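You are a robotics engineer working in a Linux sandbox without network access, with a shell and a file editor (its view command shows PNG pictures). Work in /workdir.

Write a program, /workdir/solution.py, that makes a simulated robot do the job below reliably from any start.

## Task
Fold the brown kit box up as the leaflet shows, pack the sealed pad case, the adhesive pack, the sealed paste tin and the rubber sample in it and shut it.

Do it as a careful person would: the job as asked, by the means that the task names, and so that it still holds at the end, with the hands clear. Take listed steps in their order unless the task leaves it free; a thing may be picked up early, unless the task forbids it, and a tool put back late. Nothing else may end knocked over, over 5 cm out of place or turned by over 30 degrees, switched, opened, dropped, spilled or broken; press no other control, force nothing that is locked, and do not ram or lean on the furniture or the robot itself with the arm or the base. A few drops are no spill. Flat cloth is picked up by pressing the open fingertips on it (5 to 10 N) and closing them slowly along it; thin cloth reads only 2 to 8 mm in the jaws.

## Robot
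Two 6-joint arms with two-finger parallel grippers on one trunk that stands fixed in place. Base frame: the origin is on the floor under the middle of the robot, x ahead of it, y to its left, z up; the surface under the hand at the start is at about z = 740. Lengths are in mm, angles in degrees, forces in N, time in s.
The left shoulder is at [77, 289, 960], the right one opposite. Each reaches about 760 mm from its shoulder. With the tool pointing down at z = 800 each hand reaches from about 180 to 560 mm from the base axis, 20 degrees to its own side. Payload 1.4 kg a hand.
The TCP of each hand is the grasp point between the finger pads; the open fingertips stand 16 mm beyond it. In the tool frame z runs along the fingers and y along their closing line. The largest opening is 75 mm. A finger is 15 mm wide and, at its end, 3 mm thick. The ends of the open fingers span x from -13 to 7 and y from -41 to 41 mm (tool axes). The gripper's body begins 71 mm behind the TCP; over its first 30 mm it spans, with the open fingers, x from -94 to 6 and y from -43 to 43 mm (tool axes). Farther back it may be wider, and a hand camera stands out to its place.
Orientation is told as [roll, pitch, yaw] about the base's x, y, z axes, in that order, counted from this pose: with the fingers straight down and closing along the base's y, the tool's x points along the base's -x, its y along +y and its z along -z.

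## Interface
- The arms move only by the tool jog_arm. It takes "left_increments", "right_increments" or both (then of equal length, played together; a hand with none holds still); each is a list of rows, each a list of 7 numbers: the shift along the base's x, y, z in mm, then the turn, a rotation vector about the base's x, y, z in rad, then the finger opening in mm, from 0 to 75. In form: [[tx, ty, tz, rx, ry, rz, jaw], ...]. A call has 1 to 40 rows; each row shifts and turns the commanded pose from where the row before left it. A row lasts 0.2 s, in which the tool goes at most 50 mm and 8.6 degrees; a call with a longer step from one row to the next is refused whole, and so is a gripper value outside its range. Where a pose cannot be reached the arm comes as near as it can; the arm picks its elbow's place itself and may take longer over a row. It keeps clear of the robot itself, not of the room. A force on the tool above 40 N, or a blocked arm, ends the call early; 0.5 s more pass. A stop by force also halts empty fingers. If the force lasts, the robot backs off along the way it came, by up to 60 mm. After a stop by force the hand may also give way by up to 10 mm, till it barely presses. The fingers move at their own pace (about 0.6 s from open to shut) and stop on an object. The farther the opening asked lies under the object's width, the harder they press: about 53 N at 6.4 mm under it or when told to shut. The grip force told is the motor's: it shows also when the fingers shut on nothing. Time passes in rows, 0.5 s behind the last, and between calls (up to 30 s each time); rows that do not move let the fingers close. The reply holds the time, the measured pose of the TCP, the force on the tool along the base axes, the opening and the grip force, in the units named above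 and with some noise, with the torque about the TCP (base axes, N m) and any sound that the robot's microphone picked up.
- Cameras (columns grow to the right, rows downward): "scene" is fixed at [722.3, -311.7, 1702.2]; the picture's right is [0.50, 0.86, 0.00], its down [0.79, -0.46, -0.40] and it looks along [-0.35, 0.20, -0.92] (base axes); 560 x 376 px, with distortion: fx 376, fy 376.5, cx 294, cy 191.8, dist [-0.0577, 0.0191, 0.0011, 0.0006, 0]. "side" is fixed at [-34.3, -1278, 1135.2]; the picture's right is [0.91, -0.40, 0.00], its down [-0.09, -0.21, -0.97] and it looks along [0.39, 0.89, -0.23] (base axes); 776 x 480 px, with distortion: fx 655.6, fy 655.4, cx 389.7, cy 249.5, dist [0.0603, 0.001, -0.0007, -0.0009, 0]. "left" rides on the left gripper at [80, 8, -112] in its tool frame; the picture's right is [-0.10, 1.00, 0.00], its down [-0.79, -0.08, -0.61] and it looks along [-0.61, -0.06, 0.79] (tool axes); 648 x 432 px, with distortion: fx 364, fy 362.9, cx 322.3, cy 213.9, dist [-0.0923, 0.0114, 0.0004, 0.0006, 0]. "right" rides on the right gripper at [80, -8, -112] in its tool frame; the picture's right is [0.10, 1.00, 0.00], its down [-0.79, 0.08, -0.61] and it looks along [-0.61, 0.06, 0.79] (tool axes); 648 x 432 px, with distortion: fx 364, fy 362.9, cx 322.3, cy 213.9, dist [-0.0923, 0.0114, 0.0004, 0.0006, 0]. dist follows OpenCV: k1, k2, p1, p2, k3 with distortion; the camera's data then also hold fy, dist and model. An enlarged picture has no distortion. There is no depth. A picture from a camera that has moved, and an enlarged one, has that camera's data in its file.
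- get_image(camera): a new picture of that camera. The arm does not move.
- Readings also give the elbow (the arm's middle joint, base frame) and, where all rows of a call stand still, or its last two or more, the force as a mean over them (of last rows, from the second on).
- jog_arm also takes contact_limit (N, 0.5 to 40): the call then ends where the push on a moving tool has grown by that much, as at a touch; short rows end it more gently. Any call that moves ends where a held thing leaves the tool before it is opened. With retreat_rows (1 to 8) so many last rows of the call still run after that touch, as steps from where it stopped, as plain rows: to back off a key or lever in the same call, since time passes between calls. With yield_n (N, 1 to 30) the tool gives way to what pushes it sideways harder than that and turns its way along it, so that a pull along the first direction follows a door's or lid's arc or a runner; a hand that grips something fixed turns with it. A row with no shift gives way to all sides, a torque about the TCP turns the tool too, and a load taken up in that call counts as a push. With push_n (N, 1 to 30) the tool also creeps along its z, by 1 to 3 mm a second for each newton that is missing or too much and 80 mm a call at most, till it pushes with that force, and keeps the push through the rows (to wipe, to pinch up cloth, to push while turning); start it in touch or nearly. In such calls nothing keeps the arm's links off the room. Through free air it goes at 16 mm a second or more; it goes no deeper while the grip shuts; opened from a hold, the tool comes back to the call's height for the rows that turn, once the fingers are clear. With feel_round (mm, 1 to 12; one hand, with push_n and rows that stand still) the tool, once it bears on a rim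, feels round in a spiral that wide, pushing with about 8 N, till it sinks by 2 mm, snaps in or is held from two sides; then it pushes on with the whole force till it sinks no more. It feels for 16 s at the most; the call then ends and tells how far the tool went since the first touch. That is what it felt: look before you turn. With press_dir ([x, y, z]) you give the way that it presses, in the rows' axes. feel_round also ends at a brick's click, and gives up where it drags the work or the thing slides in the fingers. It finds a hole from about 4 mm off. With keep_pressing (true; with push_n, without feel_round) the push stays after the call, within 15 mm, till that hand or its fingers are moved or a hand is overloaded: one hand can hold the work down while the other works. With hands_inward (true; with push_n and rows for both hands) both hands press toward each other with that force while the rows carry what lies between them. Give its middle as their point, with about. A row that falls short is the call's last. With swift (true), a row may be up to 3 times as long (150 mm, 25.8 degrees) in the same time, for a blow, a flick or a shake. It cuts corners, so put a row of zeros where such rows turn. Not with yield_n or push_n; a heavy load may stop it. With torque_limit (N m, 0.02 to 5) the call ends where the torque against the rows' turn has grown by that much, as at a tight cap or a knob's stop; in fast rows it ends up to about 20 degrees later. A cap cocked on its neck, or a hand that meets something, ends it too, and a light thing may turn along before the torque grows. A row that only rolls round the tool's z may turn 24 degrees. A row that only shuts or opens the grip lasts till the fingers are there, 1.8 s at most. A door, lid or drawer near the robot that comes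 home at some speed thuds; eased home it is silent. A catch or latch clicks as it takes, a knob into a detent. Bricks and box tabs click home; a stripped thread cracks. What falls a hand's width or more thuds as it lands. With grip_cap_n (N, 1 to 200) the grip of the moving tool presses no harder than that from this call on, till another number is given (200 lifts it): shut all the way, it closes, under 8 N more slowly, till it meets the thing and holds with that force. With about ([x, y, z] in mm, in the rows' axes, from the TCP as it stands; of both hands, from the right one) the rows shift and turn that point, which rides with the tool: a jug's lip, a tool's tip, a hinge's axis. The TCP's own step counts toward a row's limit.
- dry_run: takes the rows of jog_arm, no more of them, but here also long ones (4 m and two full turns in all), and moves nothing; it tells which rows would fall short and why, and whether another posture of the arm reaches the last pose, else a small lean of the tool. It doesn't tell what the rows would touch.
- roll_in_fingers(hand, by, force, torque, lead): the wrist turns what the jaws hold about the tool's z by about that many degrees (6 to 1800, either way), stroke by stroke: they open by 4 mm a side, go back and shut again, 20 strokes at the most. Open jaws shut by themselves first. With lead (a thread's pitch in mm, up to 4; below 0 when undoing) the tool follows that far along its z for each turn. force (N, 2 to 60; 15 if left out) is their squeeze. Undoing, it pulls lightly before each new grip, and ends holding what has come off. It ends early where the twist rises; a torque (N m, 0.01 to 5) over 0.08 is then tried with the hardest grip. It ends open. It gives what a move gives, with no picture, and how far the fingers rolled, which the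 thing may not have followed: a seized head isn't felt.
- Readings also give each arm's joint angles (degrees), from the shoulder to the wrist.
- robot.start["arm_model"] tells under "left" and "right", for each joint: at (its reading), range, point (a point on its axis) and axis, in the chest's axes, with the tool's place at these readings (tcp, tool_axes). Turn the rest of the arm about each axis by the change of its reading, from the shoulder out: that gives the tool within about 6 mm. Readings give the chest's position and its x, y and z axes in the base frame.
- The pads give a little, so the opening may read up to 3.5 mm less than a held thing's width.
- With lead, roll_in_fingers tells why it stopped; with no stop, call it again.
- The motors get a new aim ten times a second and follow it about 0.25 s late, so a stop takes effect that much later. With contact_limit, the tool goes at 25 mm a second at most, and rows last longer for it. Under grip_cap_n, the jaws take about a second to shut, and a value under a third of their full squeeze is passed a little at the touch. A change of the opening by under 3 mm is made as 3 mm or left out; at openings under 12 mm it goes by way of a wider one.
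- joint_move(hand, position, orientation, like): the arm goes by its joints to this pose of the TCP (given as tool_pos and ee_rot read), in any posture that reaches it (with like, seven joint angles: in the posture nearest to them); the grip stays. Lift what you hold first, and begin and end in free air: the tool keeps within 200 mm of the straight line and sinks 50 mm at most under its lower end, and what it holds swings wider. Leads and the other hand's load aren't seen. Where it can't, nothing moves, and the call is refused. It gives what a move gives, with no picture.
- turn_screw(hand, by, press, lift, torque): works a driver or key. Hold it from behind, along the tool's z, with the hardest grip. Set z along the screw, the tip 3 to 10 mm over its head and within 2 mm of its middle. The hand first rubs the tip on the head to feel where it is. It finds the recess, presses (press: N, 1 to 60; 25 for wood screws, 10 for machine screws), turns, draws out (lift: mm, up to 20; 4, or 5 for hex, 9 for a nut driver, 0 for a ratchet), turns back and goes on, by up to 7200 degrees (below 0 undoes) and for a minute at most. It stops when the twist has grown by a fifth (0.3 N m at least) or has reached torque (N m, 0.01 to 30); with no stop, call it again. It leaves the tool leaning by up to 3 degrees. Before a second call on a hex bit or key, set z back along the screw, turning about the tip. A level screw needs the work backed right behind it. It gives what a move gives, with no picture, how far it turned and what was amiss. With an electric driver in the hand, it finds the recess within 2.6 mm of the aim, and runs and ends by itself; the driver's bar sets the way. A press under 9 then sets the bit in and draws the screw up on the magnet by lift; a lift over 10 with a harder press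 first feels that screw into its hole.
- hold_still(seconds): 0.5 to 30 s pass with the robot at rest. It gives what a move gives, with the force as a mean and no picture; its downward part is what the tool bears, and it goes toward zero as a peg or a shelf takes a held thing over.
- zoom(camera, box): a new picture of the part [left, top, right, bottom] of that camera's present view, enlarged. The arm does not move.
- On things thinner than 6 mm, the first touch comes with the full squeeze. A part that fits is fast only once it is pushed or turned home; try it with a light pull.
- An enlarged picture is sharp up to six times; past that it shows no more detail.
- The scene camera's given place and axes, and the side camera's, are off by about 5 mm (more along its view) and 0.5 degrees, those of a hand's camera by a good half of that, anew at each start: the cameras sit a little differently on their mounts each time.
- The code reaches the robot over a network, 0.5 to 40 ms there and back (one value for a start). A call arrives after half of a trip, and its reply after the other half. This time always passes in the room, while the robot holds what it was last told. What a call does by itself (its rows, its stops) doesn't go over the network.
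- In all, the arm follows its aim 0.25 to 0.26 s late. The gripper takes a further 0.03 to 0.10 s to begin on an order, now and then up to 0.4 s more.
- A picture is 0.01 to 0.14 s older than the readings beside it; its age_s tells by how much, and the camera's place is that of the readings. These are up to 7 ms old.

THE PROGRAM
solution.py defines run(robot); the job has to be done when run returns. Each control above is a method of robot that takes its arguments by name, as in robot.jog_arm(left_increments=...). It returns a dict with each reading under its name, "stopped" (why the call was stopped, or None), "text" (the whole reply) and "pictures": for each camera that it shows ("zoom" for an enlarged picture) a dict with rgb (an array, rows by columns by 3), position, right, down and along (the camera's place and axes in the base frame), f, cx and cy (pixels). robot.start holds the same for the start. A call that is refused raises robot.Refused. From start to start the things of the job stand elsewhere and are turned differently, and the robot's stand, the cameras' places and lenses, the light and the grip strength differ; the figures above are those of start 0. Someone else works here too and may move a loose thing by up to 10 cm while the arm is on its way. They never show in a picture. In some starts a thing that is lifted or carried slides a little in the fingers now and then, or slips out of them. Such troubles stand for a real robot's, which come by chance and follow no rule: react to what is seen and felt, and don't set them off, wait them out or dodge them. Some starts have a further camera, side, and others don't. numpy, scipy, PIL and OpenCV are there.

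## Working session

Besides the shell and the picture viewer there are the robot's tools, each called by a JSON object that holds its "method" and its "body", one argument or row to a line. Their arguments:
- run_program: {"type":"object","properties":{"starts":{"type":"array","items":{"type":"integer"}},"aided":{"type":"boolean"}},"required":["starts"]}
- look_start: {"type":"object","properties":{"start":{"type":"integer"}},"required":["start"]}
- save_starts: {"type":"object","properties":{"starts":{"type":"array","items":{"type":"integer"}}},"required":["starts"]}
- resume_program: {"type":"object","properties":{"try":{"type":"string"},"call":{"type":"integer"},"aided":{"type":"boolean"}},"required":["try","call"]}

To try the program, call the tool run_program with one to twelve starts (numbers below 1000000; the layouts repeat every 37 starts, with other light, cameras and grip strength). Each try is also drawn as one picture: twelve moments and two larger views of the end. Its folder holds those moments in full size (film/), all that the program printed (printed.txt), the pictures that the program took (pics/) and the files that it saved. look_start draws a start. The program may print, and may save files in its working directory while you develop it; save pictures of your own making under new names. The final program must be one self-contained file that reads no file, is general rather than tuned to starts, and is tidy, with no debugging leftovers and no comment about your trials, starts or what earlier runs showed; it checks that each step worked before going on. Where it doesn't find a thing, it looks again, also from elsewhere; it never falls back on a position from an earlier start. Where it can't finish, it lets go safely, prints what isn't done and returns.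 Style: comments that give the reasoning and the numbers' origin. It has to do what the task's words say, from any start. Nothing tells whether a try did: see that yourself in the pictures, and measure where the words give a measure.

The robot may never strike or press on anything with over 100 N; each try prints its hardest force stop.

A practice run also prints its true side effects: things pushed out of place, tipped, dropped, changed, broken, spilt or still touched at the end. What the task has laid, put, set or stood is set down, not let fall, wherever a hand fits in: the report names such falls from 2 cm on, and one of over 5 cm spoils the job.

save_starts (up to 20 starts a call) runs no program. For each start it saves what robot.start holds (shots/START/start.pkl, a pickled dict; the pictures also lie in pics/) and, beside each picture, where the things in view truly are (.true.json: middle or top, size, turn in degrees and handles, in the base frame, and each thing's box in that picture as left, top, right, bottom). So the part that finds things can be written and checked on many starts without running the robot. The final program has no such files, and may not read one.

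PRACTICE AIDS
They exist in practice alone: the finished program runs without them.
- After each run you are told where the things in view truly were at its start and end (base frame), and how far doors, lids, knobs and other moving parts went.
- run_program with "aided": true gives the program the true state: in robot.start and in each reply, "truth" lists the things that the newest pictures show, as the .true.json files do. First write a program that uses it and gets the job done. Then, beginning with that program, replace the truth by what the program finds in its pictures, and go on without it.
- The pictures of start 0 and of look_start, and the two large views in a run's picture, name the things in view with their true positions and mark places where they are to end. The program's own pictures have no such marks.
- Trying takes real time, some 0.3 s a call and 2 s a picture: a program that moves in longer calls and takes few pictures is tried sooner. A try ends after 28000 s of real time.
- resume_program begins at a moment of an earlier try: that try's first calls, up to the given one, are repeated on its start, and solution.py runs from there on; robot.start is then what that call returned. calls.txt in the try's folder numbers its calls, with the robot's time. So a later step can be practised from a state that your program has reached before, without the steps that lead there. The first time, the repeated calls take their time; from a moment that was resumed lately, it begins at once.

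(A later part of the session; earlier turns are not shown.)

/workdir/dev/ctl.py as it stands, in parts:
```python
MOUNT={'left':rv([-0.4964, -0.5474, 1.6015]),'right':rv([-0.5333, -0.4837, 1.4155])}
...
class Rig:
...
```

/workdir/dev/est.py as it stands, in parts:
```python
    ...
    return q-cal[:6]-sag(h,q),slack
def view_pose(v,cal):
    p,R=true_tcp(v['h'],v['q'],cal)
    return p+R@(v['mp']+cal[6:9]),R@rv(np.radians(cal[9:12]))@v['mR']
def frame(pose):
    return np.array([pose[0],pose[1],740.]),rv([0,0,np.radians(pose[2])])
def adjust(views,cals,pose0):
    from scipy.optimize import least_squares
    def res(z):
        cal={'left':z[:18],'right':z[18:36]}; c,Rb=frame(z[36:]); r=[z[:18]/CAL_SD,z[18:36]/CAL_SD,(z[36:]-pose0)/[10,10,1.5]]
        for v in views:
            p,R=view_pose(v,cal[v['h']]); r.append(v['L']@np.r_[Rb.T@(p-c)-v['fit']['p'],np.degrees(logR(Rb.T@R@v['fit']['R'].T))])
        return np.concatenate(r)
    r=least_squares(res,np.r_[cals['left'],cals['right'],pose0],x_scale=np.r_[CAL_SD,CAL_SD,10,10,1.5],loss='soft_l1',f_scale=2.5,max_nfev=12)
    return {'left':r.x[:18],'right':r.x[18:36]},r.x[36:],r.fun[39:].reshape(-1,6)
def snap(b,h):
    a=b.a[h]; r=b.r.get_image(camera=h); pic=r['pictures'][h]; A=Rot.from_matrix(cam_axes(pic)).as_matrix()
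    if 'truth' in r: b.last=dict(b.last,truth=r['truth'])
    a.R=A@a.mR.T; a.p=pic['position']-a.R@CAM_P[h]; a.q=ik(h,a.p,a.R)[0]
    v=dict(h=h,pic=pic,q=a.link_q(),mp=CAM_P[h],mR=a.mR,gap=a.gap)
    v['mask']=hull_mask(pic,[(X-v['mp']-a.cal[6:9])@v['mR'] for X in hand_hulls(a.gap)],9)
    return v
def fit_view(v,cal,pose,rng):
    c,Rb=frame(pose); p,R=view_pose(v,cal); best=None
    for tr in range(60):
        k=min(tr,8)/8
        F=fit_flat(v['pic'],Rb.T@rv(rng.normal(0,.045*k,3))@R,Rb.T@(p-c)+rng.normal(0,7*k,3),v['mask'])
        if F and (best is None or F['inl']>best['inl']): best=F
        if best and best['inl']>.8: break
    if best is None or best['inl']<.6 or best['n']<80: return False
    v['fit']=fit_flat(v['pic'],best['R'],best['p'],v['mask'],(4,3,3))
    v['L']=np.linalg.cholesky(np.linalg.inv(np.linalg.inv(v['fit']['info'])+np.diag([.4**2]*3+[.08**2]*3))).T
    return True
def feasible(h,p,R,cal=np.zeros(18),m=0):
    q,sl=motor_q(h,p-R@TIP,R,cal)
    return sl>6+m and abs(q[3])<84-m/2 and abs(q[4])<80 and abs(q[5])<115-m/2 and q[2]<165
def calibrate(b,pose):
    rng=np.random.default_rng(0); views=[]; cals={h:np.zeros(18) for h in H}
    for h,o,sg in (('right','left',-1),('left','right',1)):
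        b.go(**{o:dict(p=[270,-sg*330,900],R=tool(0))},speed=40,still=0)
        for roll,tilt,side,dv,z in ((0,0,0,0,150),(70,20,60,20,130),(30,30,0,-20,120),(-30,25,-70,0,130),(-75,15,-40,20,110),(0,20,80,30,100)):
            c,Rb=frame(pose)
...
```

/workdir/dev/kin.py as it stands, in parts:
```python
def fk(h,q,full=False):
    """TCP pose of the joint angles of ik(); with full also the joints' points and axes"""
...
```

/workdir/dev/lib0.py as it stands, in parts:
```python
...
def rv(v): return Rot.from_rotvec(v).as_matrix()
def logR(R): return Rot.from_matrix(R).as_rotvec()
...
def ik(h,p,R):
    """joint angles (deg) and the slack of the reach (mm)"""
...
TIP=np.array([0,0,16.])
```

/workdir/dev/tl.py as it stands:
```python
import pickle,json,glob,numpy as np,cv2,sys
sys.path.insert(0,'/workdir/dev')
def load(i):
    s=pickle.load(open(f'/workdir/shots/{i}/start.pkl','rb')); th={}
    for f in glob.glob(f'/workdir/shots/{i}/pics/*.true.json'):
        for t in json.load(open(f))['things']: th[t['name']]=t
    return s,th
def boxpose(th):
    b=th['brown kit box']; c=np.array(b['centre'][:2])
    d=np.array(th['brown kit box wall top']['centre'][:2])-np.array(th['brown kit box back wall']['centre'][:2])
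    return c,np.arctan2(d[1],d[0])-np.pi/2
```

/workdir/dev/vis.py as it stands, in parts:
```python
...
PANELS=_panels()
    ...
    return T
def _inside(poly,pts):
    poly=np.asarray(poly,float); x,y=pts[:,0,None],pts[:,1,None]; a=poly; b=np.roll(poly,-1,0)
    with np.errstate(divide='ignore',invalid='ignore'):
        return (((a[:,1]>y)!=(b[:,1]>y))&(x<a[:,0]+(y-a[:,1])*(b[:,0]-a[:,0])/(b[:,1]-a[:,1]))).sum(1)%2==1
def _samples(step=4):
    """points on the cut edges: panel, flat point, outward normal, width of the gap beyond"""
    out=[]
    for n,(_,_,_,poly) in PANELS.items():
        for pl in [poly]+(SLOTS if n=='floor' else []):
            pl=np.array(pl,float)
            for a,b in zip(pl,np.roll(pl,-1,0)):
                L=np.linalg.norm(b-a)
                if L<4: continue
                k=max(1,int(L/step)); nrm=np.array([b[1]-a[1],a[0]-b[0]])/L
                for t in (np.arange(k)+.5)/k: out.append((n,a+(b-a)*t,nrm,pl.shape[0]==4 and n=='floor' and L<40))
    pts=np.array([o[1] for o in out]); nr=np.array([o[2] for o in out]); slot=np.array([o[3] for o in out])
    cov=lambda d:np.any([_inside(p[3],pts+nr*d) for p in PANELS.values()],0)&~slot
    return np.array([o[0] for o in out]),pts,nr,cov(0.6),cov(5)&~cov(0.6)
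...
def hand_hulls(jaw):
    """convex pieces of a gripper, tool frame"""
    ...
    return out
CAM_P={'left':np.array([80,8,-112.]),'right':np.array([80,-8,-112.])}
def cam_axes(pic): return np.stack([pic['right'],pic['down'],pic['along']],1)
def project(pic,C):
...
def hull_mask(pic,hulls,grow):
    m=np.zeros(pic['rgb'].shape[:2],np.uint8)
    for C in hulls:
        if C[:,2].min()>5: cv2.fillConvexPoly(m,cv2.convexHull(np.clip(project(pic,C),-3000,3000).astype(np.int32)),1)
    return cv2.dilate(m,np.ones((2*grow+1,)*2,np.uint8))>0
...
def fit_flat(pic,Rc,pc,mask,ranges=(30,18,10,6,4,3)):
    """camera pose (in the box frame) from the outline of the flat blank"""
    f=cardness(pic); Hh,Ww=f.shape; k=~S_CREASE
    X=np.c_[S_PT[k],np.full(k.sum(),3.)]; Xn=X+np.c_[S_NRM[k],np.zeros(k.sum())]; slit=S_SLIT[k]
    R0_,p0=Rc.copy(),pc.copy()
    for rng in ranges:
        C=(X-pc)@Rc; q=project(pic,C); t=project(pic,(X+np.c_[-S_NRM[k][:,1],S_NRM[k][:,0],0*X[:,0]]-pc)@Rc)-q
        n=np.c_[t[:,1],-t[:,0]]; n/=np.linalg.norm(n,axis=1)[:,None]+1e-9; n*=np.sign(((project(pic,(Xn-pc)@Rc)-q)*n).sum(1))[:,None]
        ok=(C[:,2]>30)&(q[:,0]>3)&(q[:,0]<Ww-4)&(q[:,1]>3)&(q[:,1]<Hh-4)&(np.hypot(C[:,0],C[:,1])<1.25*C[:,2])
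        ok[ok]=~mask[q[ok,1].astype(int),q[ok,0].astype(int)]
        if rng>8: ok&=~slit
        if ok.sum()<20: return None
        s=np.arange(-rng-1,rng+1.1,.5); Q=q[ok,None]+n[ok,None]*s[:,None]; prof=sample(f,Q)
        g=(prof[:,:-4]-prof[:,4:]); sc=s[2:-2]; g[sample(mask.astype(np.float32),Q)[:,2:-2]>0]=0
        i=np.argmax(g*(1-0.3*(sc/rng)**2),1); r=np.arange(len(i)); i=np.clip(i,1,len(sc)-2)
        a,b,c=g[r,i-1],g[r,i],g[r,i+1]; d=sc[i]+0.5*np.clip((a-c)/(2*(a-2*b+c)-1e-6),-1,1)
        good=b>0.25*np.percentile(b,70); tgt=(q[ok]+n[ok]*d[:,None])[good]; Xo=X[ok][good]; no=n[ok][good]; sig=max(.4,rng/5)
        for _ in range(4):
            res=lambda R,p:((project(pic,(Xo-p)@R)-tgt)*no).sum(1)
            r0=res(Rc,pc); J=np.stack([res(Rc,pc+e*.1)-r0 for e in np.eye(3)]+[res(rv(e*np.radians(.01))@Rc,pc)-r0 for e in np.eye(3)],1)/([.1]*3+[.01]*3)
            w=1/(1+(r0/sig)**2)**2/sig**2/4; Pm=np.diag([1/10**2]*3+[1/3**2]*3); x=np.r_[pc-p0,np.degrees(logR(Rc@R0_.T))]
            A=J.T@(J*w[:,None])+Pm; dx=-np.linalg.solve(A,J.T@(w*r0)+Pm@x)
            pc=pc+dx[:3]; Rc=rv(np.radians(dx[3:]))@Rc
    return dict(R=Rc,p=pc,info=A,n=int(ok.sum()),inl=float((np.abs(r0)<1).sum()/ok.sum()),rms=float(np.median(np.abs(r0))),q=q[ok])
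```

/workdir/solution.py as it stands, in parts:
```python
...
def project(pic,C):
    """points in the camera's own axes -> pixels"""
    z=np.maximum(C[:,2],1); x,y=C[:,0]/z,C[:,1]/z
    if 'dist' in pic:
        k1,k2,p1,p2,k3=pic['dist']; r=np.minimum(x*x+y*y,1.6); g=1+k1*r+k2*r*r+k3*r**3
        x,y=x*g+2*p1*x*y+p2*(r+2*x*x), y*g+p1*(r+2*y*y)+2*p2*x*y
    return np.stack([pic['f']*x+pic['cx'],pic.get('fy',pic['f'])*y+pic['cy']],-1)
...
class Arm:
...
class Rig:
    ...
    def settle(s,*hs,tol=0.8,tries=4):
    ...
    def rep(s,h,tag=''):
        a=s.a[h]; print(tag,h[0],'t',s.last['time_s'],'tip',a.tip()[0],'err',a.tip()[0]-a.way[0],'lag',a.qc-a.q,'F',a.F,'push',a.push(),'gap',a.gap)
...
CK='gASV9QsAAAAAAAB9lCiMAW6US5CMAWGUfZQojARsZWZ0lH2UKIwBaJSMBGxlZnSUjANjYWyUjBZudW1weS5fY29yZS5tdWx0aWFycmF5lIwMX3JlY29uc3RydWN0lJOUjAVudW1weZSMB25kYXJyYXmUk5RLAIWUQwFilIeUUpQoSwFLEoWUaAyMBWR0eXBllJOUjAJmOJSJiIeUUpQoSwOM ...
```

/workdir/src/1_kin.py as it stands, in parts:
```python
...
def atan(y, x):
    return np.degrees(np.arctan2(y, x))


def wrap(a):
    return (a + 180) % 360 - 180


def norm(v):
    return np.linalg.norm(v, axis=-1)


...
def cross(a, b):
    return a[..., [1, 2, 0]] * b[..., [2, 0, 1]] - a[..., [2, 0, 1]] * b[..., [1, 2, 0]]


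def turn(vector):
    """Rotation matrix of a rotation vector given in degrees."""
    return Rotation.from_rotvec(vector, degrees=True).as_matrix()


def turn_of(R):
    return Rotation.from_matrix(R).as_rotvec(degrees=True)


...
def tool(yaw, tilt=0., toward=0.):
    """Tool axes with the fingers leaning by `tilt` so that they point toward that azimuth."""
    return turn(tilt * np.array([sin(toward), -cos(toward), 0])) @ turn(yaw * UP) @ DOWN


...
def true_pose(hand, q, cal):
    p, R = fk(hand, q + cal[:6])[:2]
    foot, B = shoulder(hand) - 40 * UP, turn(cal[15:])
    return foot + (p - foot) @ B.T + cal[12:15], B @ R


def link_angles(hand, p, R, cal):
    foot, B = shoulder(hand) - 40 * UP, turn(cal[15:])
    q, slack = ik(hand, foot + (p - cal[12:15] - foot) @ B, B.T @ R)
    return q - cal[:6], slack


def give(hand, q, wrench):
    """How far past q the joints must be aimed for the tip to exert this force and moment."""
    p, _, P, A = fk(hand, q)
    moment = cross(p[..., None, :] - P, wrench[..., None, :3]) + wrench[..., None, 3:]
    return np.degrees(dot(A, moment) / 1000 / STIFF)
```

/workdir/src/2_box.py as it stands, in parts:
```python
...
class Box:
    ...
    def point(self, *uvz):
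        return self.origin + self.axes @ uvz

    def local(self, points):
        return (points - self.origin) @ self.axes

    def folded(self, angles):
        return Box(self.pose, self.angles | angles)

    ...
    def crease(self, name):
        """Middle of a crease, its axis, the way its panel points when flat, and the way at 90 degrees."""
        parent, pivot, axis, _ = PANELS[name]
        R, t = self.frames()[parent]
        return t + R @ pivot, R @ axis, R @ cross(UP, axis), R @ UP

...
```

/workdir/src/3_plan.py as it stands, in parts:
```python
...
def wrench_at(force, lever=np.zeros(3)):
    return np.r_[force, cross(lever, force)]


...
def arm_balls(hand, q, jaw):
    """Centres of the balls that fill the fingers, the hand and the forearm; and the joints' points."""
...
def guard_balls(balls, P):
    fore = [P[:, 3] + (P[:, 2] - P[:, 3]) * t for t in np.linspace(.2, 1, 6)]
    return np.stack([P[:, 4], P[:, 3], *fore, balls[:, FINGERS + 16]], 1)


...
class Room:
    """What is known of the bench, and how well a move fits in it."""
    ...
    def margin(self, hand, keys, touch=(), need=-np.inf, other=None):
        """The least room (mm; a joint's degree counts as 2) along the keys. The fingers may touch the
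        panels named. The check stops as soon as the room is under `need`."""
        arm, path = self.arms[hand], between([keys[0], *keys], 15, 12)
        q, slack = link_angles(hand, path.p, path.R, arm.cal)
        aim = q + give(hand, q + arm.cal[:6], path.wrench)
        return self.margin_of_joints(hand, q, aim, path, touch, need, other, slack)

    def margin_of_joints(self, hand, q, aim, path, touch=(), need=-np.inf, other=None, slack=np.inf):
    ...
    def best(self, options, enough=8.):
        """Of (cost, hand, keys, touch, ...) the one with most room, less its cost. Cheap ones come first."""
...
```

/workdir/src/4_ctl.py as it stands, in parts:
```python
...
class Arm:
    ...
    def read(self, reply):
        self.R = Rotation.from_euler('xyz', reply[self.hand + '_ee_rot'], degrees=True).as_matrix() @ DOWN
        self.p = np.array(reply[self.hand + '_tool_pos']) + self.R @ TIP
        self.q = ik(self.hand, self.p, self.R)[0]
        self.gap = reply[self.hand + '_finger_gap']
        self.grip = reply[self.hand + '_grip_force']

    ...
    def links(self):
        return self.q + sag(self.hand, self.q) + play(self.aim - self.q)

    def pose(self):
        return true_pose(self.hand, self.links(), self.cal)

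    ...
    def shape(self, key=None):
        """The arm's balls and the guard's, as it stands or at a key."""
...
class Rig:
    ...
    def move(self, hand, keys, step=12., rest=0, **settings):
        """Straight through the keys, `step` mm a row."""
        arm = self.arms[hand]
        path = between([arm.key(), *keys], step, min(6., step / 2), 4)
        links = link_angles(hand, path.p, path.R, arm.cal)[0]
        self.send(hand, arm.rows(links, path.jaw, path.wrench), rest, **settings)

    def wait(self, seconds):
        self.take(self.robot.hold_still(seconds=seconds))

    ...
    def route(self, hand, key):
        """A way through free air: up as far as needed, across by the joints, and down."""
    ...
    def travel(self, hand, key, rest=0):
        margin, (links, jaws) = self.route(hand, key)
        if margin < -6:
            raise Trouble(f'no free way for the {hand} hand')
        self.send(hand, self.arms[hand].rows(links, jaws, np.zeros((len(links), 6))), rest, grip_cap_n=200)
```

```bash
cd /workdir/src
python3 - <<'E'
v=open('../dev/vis.py').read()
a=v.index('def _inside'); body=v[a:]
body=body.replace("for n,(_,_,_,poly) in PANELS.items():","for n,(_,_,_,poly) in PANELS.items():").replace("rv(e*np.radians(.01))","turn(e*.01)").replace("np.degrees(logR(Rc@R0_.T))","turn_of(Rc@R0_.T)").replace("rv(np.radians(dx[3:]))","turn(dx[3:])")
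body=body.replace("CAM_P={'left':np.array([80,8,-112.]),'right':np.array([80,-8,-112.])}\n","")
body+='''
def view_pose(v,cal):
    p,R=true_pose(v['h'],v['q'],cal); mp,mR=MOUNT[v['h']]
    return p+R@(mp+cal[6:9]),R@turn(cal[9:12])@mR
def adjust(views,cals,pose0):
    def res(z):
        cal={'left':z[:18],'right':z[18:36]}; B=Box(z[36:]); r=[z[:18]/CAL_SPREAD,z[18:36]/CAL_SPREAD,(z[36:]-pose0)/[10,10,1.5]]
        for v in views:
            p,R=view_pose(v,cal[v['h']]); r.append(v['L']@np.r_[B.local(p)-v['fit']['p'],turn_of(B.axes.T@R@v['fit']['R'].T)])
        return np.concatenate(r)
    r=least_squares(res,np.r_[cals['left'],cals['right'],pose0],x_scale=np.r_[CAL_SPREAD,CAL_SPREAD,10,10,1.5],loss='soft_l1',f_scale=2.5,max_nfev=12)
    return {'left':r.x[:18],'right':r.x[18:36]},r.x[36:],r.fun[39:].reshape(-1,6)
def snap(b,h):
    a=b.arms[h]; r=b.robot.get_image(camera=h); pic=r['pictures'][h]; A=Rotation.from_matrix(cam_axes(pic)).as_matrix(); mp,mR=MOUNT[h]
    a.R=A@mR.T; a.p=pic['position']-a.R@mp; a.q=ik(h,a.p,a.R)[0]
    v=dict(h=h,pic=pic,q=a.links(),gap=a.gap)
    v['mask']=hull_mask(pic,[(X-TIP-mp-a.cal[6:9])@mR for X in hand_hulls(a.gap)],9)
    return v
def fit_view(v,cal,pose,rng):
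    B=Box(pose); p,R=view_pose(v,cal); best=None
    for tr in range(60):
        k=min(tr,8)/8
        F=fit_flat(v['pic'],B.axes.T@turn(rng.normal(0,2.6*k,3))@R,B.local(p)+rng.normal(0,7*k,3),v['mask'])
        if F and (best is None or F['inl']>best['inl']): best=F
        if best and best['inl']>.8: break
    if best is None or best['inl']<.6 or best['n']<80: return False
    v['fit']=fit_flat(v['pic'],best['R'],best['p'],v['mask'],(4,3,3))
    v['L']=np.linalg.cholesky(np.linalg.inv(np.linalg.inv(v['fit']['info'])+np.diag([.4**2]*3+[.08**2]*3))).T
    return True
def park_key(h): return Key(np.array([270,SIDE[h]*350.,930]),tool(0),75)
def calibrate(b,pose):
    rng=np.random.default_rng(0); views=[]; cals={h:np.zeros(18) for h in HANDS}
    b.room.box=b.room.home=Box(pose)
    for h in ('right','left'):
        sg=SIDE[h]; b.travel(OTHER[h],park_key(OTHER[h]))
        for roll,tilt,side,dv,z in ((0,0,0,0,150),(70,20,60,20,130),(30,30,0,-20,120),(-30,25,-70,0,130),(-75,15,-40,20,110),(0,20,80,30,100)):
            B=Box(pose)
            for k in np.arange(0,1,.05):
                p=B.point(-50,dv+sg*20,z); S=np.array([60,sg*300,p[2]]); p=p+(S-p)*k*.5
                az=atan(*(p-S)[1::-1]); R=(tool(0,k*40,az)@DOWN)@tool(az+roll,tilt,az+side)
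                if b.room.margin(h,[Key(p,R,75)])>10: break
            b.travel(h,Key(p,R,75),2)
            v=snap(b,h)
            if fit_view(v,cals[h],pose,rng):
                views.append(v); cals,pose,res=adjust(views,cals,pose)
                for g in HANDS: b.arms[g].cal=cals[g]
            else: print('view failed',h,roll)
    print('cal res %.1f'%np.sqrt((res**2).mean(1)).max(),pose)
    b.room.box=b.room.home=Box(pose)
'''
open('5_old.py','w').write(body)
E
cat > 6_job.py <<'E'


# ---------------------------------------------------------------- folding with one hand

DEPTH = {'near': 52.8, 'far': 52.8, 'near wing': 44.8, 'far wing': 44.8, 'flap': 45., 'inner': 50.4}
SPAN = {'near': (-70, 70), 'far': (-70, 70), 'flap': (-55, 55), 'inner': (-15, 15),
        'near wing': (-30, 30), 'far wing': (-30, 30)}


def pinch_keys(box, name, along, flip, lean, roll_max, goal, inset_max=45.):
    """One fingertip pins the card inside the crease, the other takes the panel by its edge, and the
    hand rolls about the first. The edge sticks to the finger until it stands 50 degrees off the closing
    line; from there on, closing the fingers folds it further."""
    origin, axis, out, up = box.crease(name)
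    depth, start = DEPTH[name], max(box.angles[name], 0)
    inset = min(inset_max, 67 - depth * cos(start))
    anchor = origin + along * axis - inset * out + CARD / 2 * up
    corner = -7 if lean > 2 else 6 if lean < -2 else 0

    def key(roll, gap, press=14., height=0., squeeze=0., angle=start, share=0.):
        closing = cos(roll) * out + sin(roll) * up
        y, z = flip * closing, sin(roll) * out - cos(roll) * up
        R = turn(lean * y) @ np.stack([cross(y, z), y, z], 1)
        lever = corner * R[:, 0] - gap / 2 * closing
        return Key(anchor - lever + height * up, R, max(gap - squeeze, 0),
                   wrench_at(-press * up, lever + share * gap * closing), {name: angle})

    flat = start < 5
    roll0, share = (-2.3, .25) if flat else (0., 0.)
    hover = [key(roll0, 75, 0, depth * sin(start) + 25), key(roll0, 75, 0, 4)]
    gap = inset + depth * cos(start) + CARD / 2 * sin(start)
    grip = [key(roll0, 75, 1, -2, share=.5), key(roll0, 75, share=share), key(roll0, gap, squeeze=8, share=share)]
    fold, angle = [], start
    rolls = np.linspace(roll0, roll_max, int(roll_max / 6) + 2)
    off = [np.degrees(np.arcsin(min((depth * sin(start) + inset * sin(roll - roll0)) / depth, 1))) for roll in rolls]
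    sliding = [i for i, a in enumerate(off) if a > 50]
    if sliding:
        off[sliding[0]:] = np.linspace(off[sliding[0]], 90, len(off) - sliding[0])
    steps = [(roll, roll + a - (roll0 if flat else 0)) for roll, a in zip(rolls, off)]
    if sliding:
        steps += [(roll_max, roll_max + 90), (roll_max, roll_max + 108)]
    for roll, angle in steps:
        angle = min(angle, goal)
        if angle - roll <= 90:
            gap = inset * cos(roll) + depth * cos(angle - roll) + CARD / 2
        else:    # now the fingertip bears on the panel's face
            gap = (inset * sin(angle) + CARD / 2) / sin(angle - roll)
        fold.append(key(roll, gap, squeeze=6 if angle - roll < 55 else 2, angle=angle))
        if angle >= goal:
            break
    rest = max(start, .56 * (angle - 11))
    leave = [key(roll, min(75, inset * cos(roll) + depth * cos(min(rest - roll, 90)) + 10), 10, angle=rest),
             key(0, 75, 4, angle=rest), key(0, 75, 0, 3, angle=rest), key(0, 75, 0, depth * sin(rest) + 20, angle=rest)]
    return hover, grip, fold, leave, angle


def plan_pinch(room, name, goal, rolls, hands=HANDS, inset_max=45.):
    touch = (name, PANELS[name].parent, 'floor', 'front', name + ' front ear', name + ' back ear')

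    def option(hand, along, flip, lean, roll):
        def make():
            *parts, angle = pinch_keys(room.box, name, along, flip, lean, roll, goal, inset_max)
            return hand, sum(parts, []), touch, parts, angle, (along, flip, lean, roll)
        return (rolls[0] - roll) / 2 + abs(lean) / 12 + abs(along) / 50, make

    low, high = SPAN[name]
    return room.best([option(*o) for o in product(hands, (0, low, high), (1, -1), (0, 15, -15, 28, -28, 38), rolls)])
E
cat > ../dev/off.py <<'E'
import sys,pickle,glob,json,time
for f in sorted(glob.glob('/workdir/src/[0-9]*.py')): exec(compile(open(f).read(),f,'exec'))
np.set_printoptions(precision=1,suppress=True,linewidth=200)
exec(open('/workdir/dev/tl.py').read())
class FR:
    def __init__(s,st): s.start=st
def setpose(a,key):
    q=link_angles(a.hand,key.p,key.R,a.cal)[0]; a.q=a.goal=q; a.aim=q+give(a.hand,q,key.wrench); a.jaw=key.jaw; a.p,a.R=fk(a.hand,q)[:2]; a.sent=(a.p,a.R)
def fake(i):
    s,th=load(i); c,y=boxpose(th); b=Rig(FR(s)); b.room.box=b.room.home=Box([*c,wrap(np.degrees(y))])
    for h in HANDS: setpose(b.arms[h],park_key(h))
    return b
E
cat > /tmp/t1.py <<'E'
exec(open('/workdir/dev/off.py').read())
for i in range(37):
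    b=fake(i); s='%2d %s'%(i,b.room.box.pose.round().astype(int)); t=time.time(); B=b.room.box
    for name in ('near','far'):
        b.room.box=B.folded({name:13})
        for h in (HANDS if name=='near' else ['right']):
            o,m=plan_pinch(b.room,name,135,(60,50,42,35,28,22),[h])
            s+=' | %s%s '%(name[0],h[0])+('%s m%.0f a%.0f'%(o[5],m,o[4]) if o else '-')
    print(s,'%.1fs'%(time.time()-t))
E
python3 /tmp/t1.py
```

```text
 0 [ 434 -173    2] | nl (70, -1, -28, 35) m10 a58 | nr (0, -1, 15, 42) m13 a67 | fr (70, -1, 15, 60) m4 a89 1.1s
 1 [ 487 -228   19] | nl (70, -1, -28, 22) m-3 a42 | nr (0, 1, 15, 35) m12 a58 | fr - 1.5s
 2 [ 380 -113   11] | nl (0, -1, -15, 35) m2 a58 | nr (-70, -1, 15, 42) m6 a67 | fr (0, -1, 15, 60) m6 a89 1.1s
 3 [410 -85  -3] | nl (70, -1, -28, 42) m14 a67 | nr (70, 1, -28, 50) m10 a77 | fr (70, -1, 0, 60) m10 a89 0.6s
 4 [ 342 -186    9] | nl - | nr - | fr (0, -1, 15, 50) m6 a77 1.8s
 5 [ 395 -190  -15] | nl (70, -1, -28, 28) m9 a49 | nr (70, 1, -15, 50) m9 a77 | fr (0, -1, 0, 60) m10 a89 0.8s
 6 [435 -67 -14] | nl (0, -1, -28, 28) m27 a49 | nr (0, 1, -28, 50) m27 a77 | fr (70, -1, 0, 60) m10 a89 0.8s
 7 [ 404 -225  -10] | nl (70, -1, -28, 22) m14 a42 | nr (70, 1, -28, 50) m8 a77 | fr (0, -1, 0, 60) m10 a89 0.8s
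 8 [ 367 -127  -18] | nl (70, 1, 28, 35) m-1 a58 | nr (70, 1, 0, 42) m13 a67 | fr (0, -1, 0, 60) m10 a89 1.1s
 9 [ 427 -192   13] | nl (70, -1, -28, 42) m12 a67 | nr (70, -1, 15, 42) m11 a67 | fr (0, -1, 15, 60) m3 a89 0.9s
10 [ 435 -178   -4] | nl (70, -1, -28, 28) m13 a49 | nr (0, 1, -15, 42) m10 a67 | fr (70, -1, 15, 60) m4 a89 1.0s
11 [ 403 -174  -35] | nl (0, 1, 28, 22) m5 a42 | nr (0, 1, -15, 60) m13 a89 | fr (0, -1, 0, 60) m10 a89 0.7s
12 [446 -69   4] | nl (70, -1, -28, 42) m27 a67 | nr (0, 1, -15, 35) m12 a58 | fr (70, 1, 15, 28) m5 a49 1.6s
13 [ 413 -274    7] | nl (70, -1, -28, 22) m-2 a42 | nr (0, 1, 0, 42) m10 a67 | fr (0, -1, 15, 60) m3 a89 1.3s
14 [442 -72  -9] | nl (70, -1, -28, 35) m11 a58 | nr (0, 1, -28, 50) m9 a77 | fr (70, -1, 0, 60) m-0 a89 1.1s
15 [ 440 -104   15] | nl (70, -1, -28, 60) m6 a89 | nr (0, -1, 0, 35) m8 a58 | fr (-70, 1, 28, 28) m0 a49 1.3s
16 [ 397 -194    0] | nl (70, -1, -28, 35) m4 a58 | nr (0, 1, 0, 42) m9 a67 | fr (-70, -1, 0, 60) m10 a89 1.0s
17 [ 504 -156   -3] | nl - | nr (0, -1, 15, 35) m11 a58 | fr - 1.7s
18 [349 -91   9] | nl - | nr - | fr (0, -1, 15, 60) m5 a89 1.8s
19 [ 460 -237  -30] | nl - | nr (0, 1, -28, 50) m26 a77 | fr (70, -1, 0, 60) m10 a89 0.9s
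20 [ 418 -260   -9] | nl - | nr (0, 1, 0, 42) m11 a67 | fr (-70, -1, 0, 60) m7 a89 1.0s
21 [ 432 -239  -10] | nl - | nr (0, -1, 0, 42) m12 a67 | fr (0, -1, 15, 60) m5 a89 1.2s
22 [ 344 -228   -1] | nl - | nr - | fr (-70, -1, 0, 50) m10 a77 2.0s
23 [ 490 -192    2] | nl - | nr (0, -1, 15, 35) m10 a58 | fr - 1.7s
24 [401 -66 -16] | nl (70, 1, 15, 35) m10 a58 | nr (70, 1, -28, 60) m14 a89 | fr (70, -1, 0, 60) m10 a89 0.8s
25 [ 510 -188  -32] | nl - | nr (0, 1, -28, 50) m20 a77 | fr (70, -1, -15, 35) m6 a58 1.4s
26 [ 443 -145   -6] | nl (70, -1, -28, 28) m21 a49 | nr (0, 1, -15, 42) m8 a67 | fr (70, -1, 0, 42) m7 a67 1.4s
27 [ 498 -229  -24] | nl - | nr (0, 1, -28, 42) m23 a67 | fr (70, -1, -15, 28) m10 a49 1.7s
28 [410 -86   4] | nl (0, -1, -28, 42) m13 a67 | nr (0, 1, -15, 42) m7 a67 | fr (70, -1, 15, 60) m-0 a89 1.2s
29 [475 -53   4] | nl (70, -1, -28, 42) m5 a67 | nr (0, 1, -28, 35) m15 a58 | fr - 1.6s
30 [528 -64 -18] | nl - | nr (-70, 1, -28, 42) m20 a67 | fr - 1.8s
31 [ 380 -146   -4] | nl (70, -1, 0, 22) m-0 a42 | nr (70, 1, 0, 42) m2 a67 | fr (0, -1, 0, 60) m10 a89 0.8s
32 [ 421 -223    3] | nl (70, -1, -28, 28) m9 a49 | nr (0, -1, 0, 42) m10 a67 | fr (0, -1, 15, 60) m6 a89 0.6s
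33 [ 395 -208  -20] | nl (70, -1, -28, 22) m8 a42 | nr (70, 1, -28, 60) m7 a89 | fr (0, -1, 0, 60) m10 a89 0.5s
34 [ 414 -182    0] | nl (70, -1, -28, 35) m15 a58 | nr (0, -1, 0, 42) m13 a67 | fr (0, -1, 15, 60) m6 a89 0.5s
35 [ 452 -202  -18] | nl (70, 1, 28, 22) m0 a42 | nr (0, 1, -28, 50) m10 a77 | fr (70, -1, 0, 60) m7 a89 0.5s
36 [ 324 -185   -5] | nl - | nr - | fr (-70, -1, 0, 50) m7 a77 1.1s
```

```bash
cd /workdir; for i in 0 3 5 10 16 28 31 34; do echo -n "$i: "; ls shots/$i/pics | grep -c 'side.png'; done
cat > dev/dbg2.py <<'E'

import pickle,base64,time
np.set_printoptions(precision=1,suppress=True,linewidth=200)
TN={'right side':'near','left side':'far','right front ear':'near front ear','right back ear':'near back ear','left front ear':'far front ear','left back ear':'far back ear',
 'front wall':'front','wall top':'top','inner wall':'inner','back wall':'back','lid':'lid','lid flap':'flap','right lid wing':'near wing','left lid wing':'far wing'}
class Counted:
    def __init__(s,r,n0): s._r=r; s.n=n0; s.start=r.start; s.Refused=r.Refused; s.T={}; s.note(r.start)
    def note(s,rep):
        s.now={t['name']:t for t in rep.get('truth',[])}; s.T.update(s.now); s.t=rep.get('time_s',getattr(s,'t',0))
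        for k,v in rep.items():
            if 'sound' in k or 'hear' in k or 'micro' in k: print('   SOUND',k,v,s.t)
    def __getattr__(s,k):
        f=getattr(s._r,k)
        def g(**kw):
            s.n+=1; rep=f(**kw); s.note(rep); return rep
        return g
def hinges(b): return {TN[n[14:]]:t['now'] for n,t in b.robot.T.items() if 'now' in t and n[14:] in TN}
def short(n): return ''.join(w[0] for w in n.split()) if ' ' in n else n
def ang(b,*names):
    d=hinges(b); return ' '.join('%s=%.0f'%(short(n),d[n]) for n in (names or [n for n in HINGES if abs(d.get(n,0))>1.5]) if n in d)
def truth_pose(T):
    A=[(0,0)]; B=[T['brown kit box']['centre'][:2]]
    for n,t in T.items():
        if n[14:] in TN and PANELS[TN[n[14:]]].parent=='floor': A.append(PANELS[TN[n[14:]]].pivot[:2]); B.append(t['pivot'][:2])
    A=np.array(A,float)@[1,1j]; B=np.array(B,float)@[1,1j]
    r=((B-B.mean())*np.conj(A-A.mean())).sum() if len(A)>2 else np.exp(1j*np.radians(T['brown kit box']['yaw']+180))
    r/=abs(r); c=B.mean()-r*A.mean(); return np.array([c.real,c.imag,np.degrees(np.angle(r))])
def tlook(b,cam='scene',say=None):
    b.robot.get_image(camera=cam)
    if 'brown kit box' not in b.robot.now:
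        for c in ('right','left','scene'):
            b.robot.get_image(camera=c)
            if 'brown kit box' in b.robot.now: break
    p=truth_pose(b.robot.now); p0=b.w['t0']; h=b.room.home.pose
    d=turn((h[2]-p0[2])*UP)[:2,:2]@(p-p0)[:2]
    b.room.box=Box([*(h[:2]+d),h[2]+p[2]-p0[2]],hinges(b))
    if say is not None: print(say,'t%.0f'%b.robot.t,p-p0,'tilt',b.robot.now['brown kit box']['tilt'],ang(b))
def ck(b,name):
    pickle.dump(dict(n=b.robot.n,a={h:b.arms[h].__dict__ for h in HANDS},w=b.w,T=b.robot.T,box=(b.room.box.pose,b.room.box.angles),home=b.room.home.pose),open('ck_%s.pkl'%name,'wb')); print('CK',name,b.robot.n)
def rig(robot):
    st=pickle.loads(base64.b64decode(CK)) if CK else None
    r=Counted(robot,st['n'] if st else 0)
    if st is None:
        b=Rig(r); b.w={'t0':truth_pose(r.T)}; calibrate(b,b.w['t0']); ck(b,'cal'); return b
    b=Rig.__new__(Rig); b.robot=r; b.reply=robot.start; b.w=st['w']; b.arms={}; b.clicks=0; r.T={**st['T'],**r.T}
    for h in HANDS: b.arms[h]=Arm.__new__(Arm); b.arms[h].__dict__.update(st['a'][h])
    b.room=Room(b.arms); b.room.box=Box(*st['box']); b.room.home=Box(st['home'])
    return b
CAMS={}
def zoom_at(b,cam,P,half):
    if cam not in CAMS: CAMS[cam]=b.robot.get_image(camera=cam)['pictures'][cam]
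    pic=CAMS[cam]; C=(P-pic['position'])@cam_axes(pic); u,v=project(pic,C[None])[0]; w=half*pic['f']/C[2]; a=pic['rgb'].shape[0]/pic['rgb'].shape[1]
    return b.robot.zoom(camera=cam,box=[float(u-w),float(v-w*a),float(u+w),float(v+w*a)])['pictures']['zoom']
E
cat > b2.sh <<'E'
# b2.sh exp [run ckname]
cd /workdir; cat src/[0-9]*.py dev/dbg2.py dev/$1.py > solution.py
if [ -n "$2" ]; then echo "CK='$(base64 -w0 $(ls -d runs/$2*|head -1)/ck_$3.pkl)'" >> solution.py; else echo "CK=None" >> solution.py; fi
python3 -c "import ast;ast.parse(open('solution.py').read())"
E
cat > dev/x1.py <<'E'
def pinch(b,name,goal,rolls=(60,50,42,35,28),hold=0,**kw):
    o,m=plan_pinch(b.room,name,goal,rolls,['right'],**kw)
    if o is None: print('no plan',name,b.room.why); raise SystemExit
    h,_,_,(hover,grip,fold,leave),angle,par=o; A=b.arms[h]
    b.travel(h,hover[0]); b.move(h,hover[1:],rest=1); b.settle(h)
    b.move(h,grip[:2],4); b.move(h,grip[2:],4,rest=4,grip_cap_n=12); s='%s %s m%.0f gap %.0f/%.0f:'%(name,par,m,A.gap,grip[-1].jaw+8)
    for i in range(0,len(fold),3):
        k=fold[i:i+3]; b.move(h,k,8,grip_cap_n=12); s+=' %.0f/%.0f(%.0f/%.0f)'%(hinges(b)[name],k[-1].folds[name],A.gap,k[-1].jaw)
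    if hold: b.wait(hold)
    b.move(h,leave,12,grip_cap_n=200); print(s); tlook(b,say='  ')
def run(robot):
    b=rig(robot); tlook(b,say='')
    for name in ('far','near'):
        for i in range(5):
            if b.room.box.angles[name]>66: break
            pinch(b,name,137)
        ck(b,name)
E
sh b2.sh x1
```

```text
0: 1
3: 1
5: 1
10: 1
16: 1
28: 1
31: 1
34: 1
```

{"method": "run_program", "body": {
  "starts": [16],
  "aided": true
}}

```text
start 16: the program crashed; ended at 52 s after 28 calls; force stops 0; side effects: none; picture: runs/029_start16/film.png
truly, at the start (base frame, mm): brown kit box middle [397.0, -194.0, 741.0], turned 180.0 degrees; sealed pad case middle [445.0, 61.0, 749.0], turned 17.0 degrees; brown kit box inside top [397.0, -196.0, 743.0], turned 180.0 degrees; adhesive pack middle [576.0, 88.0, 750.0], turned 80.0 degrees; sealed paste tin middle [350.0, 85.0, 749.0], turned 73.0 degrees; rubber sample middle [282.0, 67.0, 749.0], turned 94.0 degrees; brown kit box right side middle [279.0, -194.0, 741.0], turned to 0.0 degrees (shut 90.0, open 0.0); brown kit box back wall middle [396.0, -308.0, 741.0], turned to -0.0 degrees (shut 90.0, open 0.0); brown kit box right back ear middle [278.0, -306.0, 741.0], turned to 0.0 degrees (shut 90.0, open 0.0); brown kit box front wall middle [397.0, -81.0, 741.0], turned to -0.0 degrees (shut 90.0, open 0.0); brown kit box right front ear middle [279.0, -81.0, 741.0], turned to -0.0 degrees (shut 90.0, open 0.0); brown kit box wall top middle [397.0, -51.0, 741.0], turned to -0.0 degrees (shut 90.0, open 0.0); brown kit box left side middle [515.0, -195.0, 741.0], turned to 0.0 degrees (shut 90.0, open 0.0); brown kit box inner wall middle [397.0, -22.0, 741.0], turned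 to -0.0 degrees (shut 90.0, open 0.0); brown kit box left back ear middle [514.0, -307.0, 741.0], turned to 0.0 degrees (shut 90.0, open 0.0); brown kit box left front ear middle [515.0, -82.0, 741.0], turned to -0.0 degrees (shut 90.0, open 0.0)
truly, at the end (base frame, mm): brown kit box middle [397.0, -194.0, 741.0], turned 180.0 degrees; sealed pad case middle [445.0, 61.0, 749.0], turned 17.0 degrees; brown kit box inside top [397.0, -196.0, 743.0], turned 180.0 degrees; adhesive pack middle [576.0, 88.0, 750.0], turned 80.0 degrees; sealed paste tin middle [350.0, 85.0, 749.0], turned 73.0 degrees; rubber sample middle [282.0, 67.0, 749.0], turned 94.0 degrees; brown kit box right front ear middle [279.0, -81.0, 741.0], turned to -0.0 degrees (shut 90.0, open 0.0); brown kit box front wall middle [397.0, -81.0, 741.0], turned to -0.0 degrees (shut 90.0, open 0.0); brown kit box right side middle [279.0, -194.0, 741.0], turned to 0.0 degrees (shut 90.0, open 0.0); brown kit box wall top middle [397.0, -51.0, 741.0], turned to -0.0 degrees (shut 90.0, open 0.0); brown kit box inner wall middle [397.0, -22.0, 741.0], turned to -0.0 degrees (shut 90.0, open 0.0); brown kit box back wall middle [396.0, -308.0, 741.0], turned to -0.0 degrees (shut 90.0, open 0.0); brown kit box right back ear middle [278.0, -306.0, 741.0], turned to 0.0 degrees (shut 90.0, open 0.0); brown kit box left front ear middle [515.0, -82.0, 741.0], turned to -0.0 degrees (shut 90.0, open 0.0); brown kit box left side middle [515.0, -195.0, 741.0], turned to 0.0 degrees (shut 90.0, open 0.0); brown kit box lid middle [396.0, -416.0, 741.0], turned to 0.0 degrees (shut 90.0, open 0.0)
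truly, parts that move: brown kit box right side turns from 90 (shut) to 0 (open) degrees: 0 at the start, 0 to 0 on the way, 0 at the end; brown kit box back wall turns from 90 (shut) to 0 (open) degrees: -0 at the start, -0 to -0 on the way, -0 at the end; brown kit box right back ear turns from 90 (shut) to 0 (open) degrees: 0 at the start, 0 to 0 on the way, 0 at the end; brown kit box front wall turns from 90 (shut) to 0 (open) degrees: -0 at the start, -0 to -0 on the way, -0 at the end; brown kit box right front ear turns from 90 (shut) to 0 (open) degrees: -0 at the start, -0 to -0 on the way, -0 at the end; brown kit box wall top turns from 90 (shut) to 0 (open) degrees: -0 at the start, -0 to -0 on the way, -0 at the end; brown kit box left side turns from 90 (shut) to 0 (open) degrees: 0 at the start, 0 to 0 on the way, 0 at the end; brown kit box inner wall turns from 90 (shut) to 0 (open) degrees: -0 at the start, -0 to -0 on the way, -0 at the end
cal res 0.8 [ 397.8 -191.9    0.3]
CK cal 26
 t48 [0. 0. 0.] tilt 0 
Traceback (most recent call last):
  File "solution.py", line 832, in run
    pinch(b,name,137)
    ~~~~~^^^^^^^^^^^^
  File "solution.py", line 821, in pinch
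    b.travel(h,hover[0]); b.move(h,hover[1:],rest=1); b.settle(h)
    ~~~~~~~~^^^^^^^^^^^^
  File "solution.py", line 579, in travel
    self.send(hand, self.arms[hand].rows(links, jaws, np.zeros((len(links), 6))), rest, grip_cap_n=200)
    ~~~~~~~~~^^^^^^^^^^^^^^^^^^^^^^^^^^^^^^^^^^^^^^^^^^^^^^^^^^^^^^^^^^^^^^^^^^^^^^^^^^^^^^^^^^^^^^^^^^
  File "solution.py", line 519, in send
    raise Stopped(f"{hand} hand: {self.reply['stopped'] or short[0]}")
<run_path>.Stopped: right hand: right hand out of reach, approached as far as the arm can: row 11 (row 11: the arm would meet the other arm; short by 18.0 mm and 6.0 degrees)
```

```bash
cd /workdir; cat > /tmp/t2.py <<'E'
exec(open('/workdir/dev/off.py').read())
st=pickle.load(open('/workdir/runs/029_start16/ck_cal.pkl','rb')); b=fake(16)
for h in HANDS: b.arms[h].__dict__.update(st['a'][h])
b.room.box=b.room.home=Box(st['home'])
o,m=plan_pinch(b.room,'far',137,(60,50,42,35,28),['right']); print(o[5],m,b.room.margin(*o[:3]),{k:round(v) for k,v in b.room.why.items() if v<30})
m,(L,J)=b.route('right',o[1][0]); print(m,len(L))
for i in range(6,14):
    b.room.margin_of_joints('right',L[i:i+1],L[i:i+1],Key(None,None,J[i:i+1])); print(i+1,{k:round(v) for k,v in b.room.why.items() if k in('arm','guard')})
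A,P=arm_balls('right',L[10:11],J[10:11]); B,G=b.arms['left'].shape(); D=norm(A[0][:,None]-B)-RADII[:,None]-RADII; i,j=np.unravel_index(D.argmin(),D.shape); print(i-FINGERS,j-FINGERS,D.min())
D=norm(guard_balls(A,P)[0][:,None]-G)-GUARD_RADII[:,None]-GUARD_RADII; print(D.round())
E
python3 /tmp/t2.py
sed -i "s/b=rig(robot); tlook(b,say='')/b=rig(robot); b.travel('left',park_key('left')); tlook(b,say='')/" dev/x1.py; sh b2.sh x1 029 cal
```

```text
(70, 1, 15, 50) 2.6985249198060615 2.6985249198060615 {'strain': 10, 'table': 27, 'clutter': 3, 'back': 3, 'lid': 12}
6.575680411800491 21
7 {'guard': 45, 'arm': 43}
8 {'guard': 27, 'arm': 42}
9 {'guard': 14, 'arm': 31}
10 {'guard': 7, 'arm': 27}
11 {'guard': 8, 'arm': 32}
12 {'guard': 18, 'arm': 39}
13 {'guard': 34, 'arm': 54}
14 {'guard': 54, 'arm': 73}
16 23 44.46672255251873
[[ 98.  92. 162. 202. 242. 283. 323. 363. 279.]
 [135. 109. 176. 215. 254. 293. 333. 373. 318.]
 [137. 107. 172. 210. 248. 287. 326. 365. 318.]
 [130.  96. 159. 195. 232. 270. 309. 347. 306.]
 [129.  93. 152. 186. 221. 257. 295. 332. 299.]
 [134.  97. 150. 181. 214. 249. 284. 321. 297.]
 [146. 108. 156. 183. 212. 244. 278. 313. 298.]
 [163. 125. 167. 189. 216. 245. 276. 308. 304.]
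 [ 12.   8.  77. 118. 158. 198. 238. 279. 195.]]
```

{"method": "resume_program", "body": {
  "try": "029_start16",
  "call": 26,
  "aided": true
}}

```text
start 16: the program ran to its end; ended at 259 s after 130 calls; force stops 0; side effects: none; picture: runs/030_start16/film.png
truly, at the start (base frame, mm): brown kit box middle [397.0, -194.0, 741.0], turned 180.0 degrees; sealed pad case middle [445.0, 61.0, 749.0], turned 17.0 degrees; brown kit box inside top [397.0, -196.0, 743.0], turned 180.0 degrees; adhesive pack middle [576.0, 88.0, 750.0], turned 80.0 degrees; sealed paste tin middle [350.0, 85.0, 749.0], turned 73.0 degrees; rubber sample middle [282.0, 67.0, 749.0], turned 94.0 degrees; brown kit box right side middle [279.0, -194.0, 741.0], turned to 0.0 degrees (shut 90.0, open 0.0); brown kit box back wall middle [396.0, -308.0, 741.0], turned to -0.0 degrees (shut 90.0, open 0.0); brown kit box right back ear middle [278.0, -306.0, 741.0], turned to 0.0 degrees (shut 90.0, open 0.0); brown kit box front wall middle [397.0, -81.0, 741.0], turned to -0.0 degrees (shut 90.0, open 0.0); brown kit box right front ear middle [279.0, -81.0, 741.0], turned to -0.0 degrees (shut 90.0, open 0.0); brown kit box wall top middle [397.0, -51.0, 741.0], turned to -0.0 degrees (shut 90.0, open 0.0); brown kit box left side middle [515.0, -195.0, 741.0], turned to 0.0 degrees (shut 90.0, open 0.0); brown kit box inner wall middle [397.0, -22.0, 741.0], turned to -0.0 degrees (shut 90.0, open 0.0); brown kit box left back ear middle [514.0, -307.0, 741.0], turned to 0.0 degrees (shut 90.0, open 0.0); brown kit box left front ear middle [515.0, -82.0, 741.0], turned to -0.0 degrees (shut 90.0, open 0.0)
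truly, at the end (base frame, mm): brown kit box middle [420.0, -193.0, 741.0], turned 178.0 degrees; sealed pad case middle [445.0, 61.0, 749.0], turned 17.0 degrees; brown kit box inside top [420.0, -195.0, 743.0], turned 178.0 degrees; adhesive pack middle [576.0, 88.0, 750.0], turned 80.0 degrees; sealed paste tin middle [350.0, 85.0, 749.0], turned 73.0 degrees; rubber sample middle [282.0, 67.0, 749.0], turned 94.0 degrees; brown kit box right side middle [306.0, -189.0, 756.0], turned to 32.4 degrees (shut 90.0, open 0.0); brown kit box right front ear middle [310.0, -77.0, 756.0], turned to 0.1 degrees (shut 90.0, open 0.0); brown kit box right back ear middle [302.0, -302.0, 756.0], turned to 0.0 degrees (shut 90.0, open 0.0); brown kit box front wall middle [424.0, -80.0, 742.0], turned to 0.2 degrees (shut 90.0, open 0.0); brown kit box back wall middle [416.0, -306.0, 742.0], turned to 0.0 degrees (shut 90.0, open 0.0); brown kit box wall top middle [425.0, -50.0, 742.0], turned to -0.0 degrees (shut 90.0, open 0.0); brown kit box inner wall middle [426.0, -21.0, 742.0], turned to -0.0 degrees (shut 90.0, open 0.0); brown kit box right lid wing middle [305.0, -414.0, 742.0], turned to 0.3 degrees (shut 90.0, open 0.0); brown kit box left side middle [538.0, -197.0, 742.0], turned to 0.1 degrees (shut 90.0, open 0.0); brown kit box lid middle [413.0, -414.0, 742.0], turned to -0.0 degrees (shut 90.0, open 0.0)
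truly, parts that move: brown kit box right side turns from 90 (shut) to 0 (open) degrees: 0 at the start, 0 to 70 on the way, 32.4 at the end; brown kit box back wall turns from 90 (shut) to 0 (open) degrees: -0 at the start, -0 to 0.1 on the way, 0 at the end; brown kit box right back ear turns from 90 (shut) to 0 (open) degrees: 0 at the start, 0 to 0.1 on the way, 0 at the end; brown kit box front wall turns from 90 (shut) to 0 (open) degrees: -0 at the start, -0 to 0.5 on the way, 0.2 at the end; brown kit box right front ear turns from 90 (shut) to 0 (open) degrees: -0 at the start, -0 to 0.1 on the way, 0.1 at the end; brown kit box wall top turns from 90 (shut) to 0 (open) degrees: -0 at the start, -0 to -0 on the way, -0 at the end; brown kit box left side turns from 90 (shut) to 0 (open) degrees: 0 at the start, 0 to 2 on the way, 0.1 at the end; brown kit box inner wall turns from 90 (shut) to 0 (open) degrees: -0 at the start, -0 to -0 on the way, -0 at the end
 t52 [0.1 0.1 0. ] tilt 0 
far (0, -1, 0, 60) m6 gap 65/67: 0/14(61/62) 0/36(61/60) 0/56(57/57) 0/76(53/53)
   t76 [2.  0.8 0. ] tilt 0 
far (0, -1, 0, 60) m4 gap 61/67: 1/14(62/62) 1/36(62/60) 1/56(58/57) 1/76(54/53)
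   t97 [2.8 1.  0. ] tilt 0 
far (0, -1, 0, 60) m3 gap 61/67: 0/16(60/62) 0/37(59/60) 0/58(58/57) 0/77(54/53)
   t115 [ 4.   1.4 -0.2] tilt 0 
far (0, -1, 0, 60) m2 gap 61/67: 1/14(62/62) 1/36(62/60) 1/56(58/57) 1/76(54/53)
   t136 [5.  1.8 0. ] tilt 0 
far (0, -1, 0, 60) m1 gap 65/67: 0/15(61/62) 0/37(61/60) 0/57(57/57) 0/77(53/53)
   t157 [ 7.6  2.4 -0.3] tilt 0 
CK far 94
near (0, 1, 0, 42) m10 gap 68/67: 15/14(67/62) 8/35(59/60) 8/55(58/57)
   t178 [ 6.2  2.8 -0.2] tilt 0 near=8
near (0, 1, 0, 42) m8 gap 66/67: 23/21(63/62) 8/41(60/60) 8/61(56/56)
   t197 [ 7.2  3.2 -0.3] tilt 0 near=8
near (0, 1, 0, 42) m9 gap 65/67: 24/22(63/62) 41/42(60/60) 17/61(57/56)
   t215 [ 7.2  3.2 -0.3] tilt 0 near=17
near (0, 1, 0, 42) m11 gap 65/67: 31/31(63/61) 43/52(57/58) 21/72(52/53)
   t235 [16.   2.2 -1.5] tilt 0 near=20
near (0, -1, 15, 50) m7 gap 67/68: 38/36(62/61) 54/58(56/57) 70/80(51/51) 69/87(48/49)
   t259 [23.2  1.2 -1.6] tilt 0 near=32
CK near 156
```

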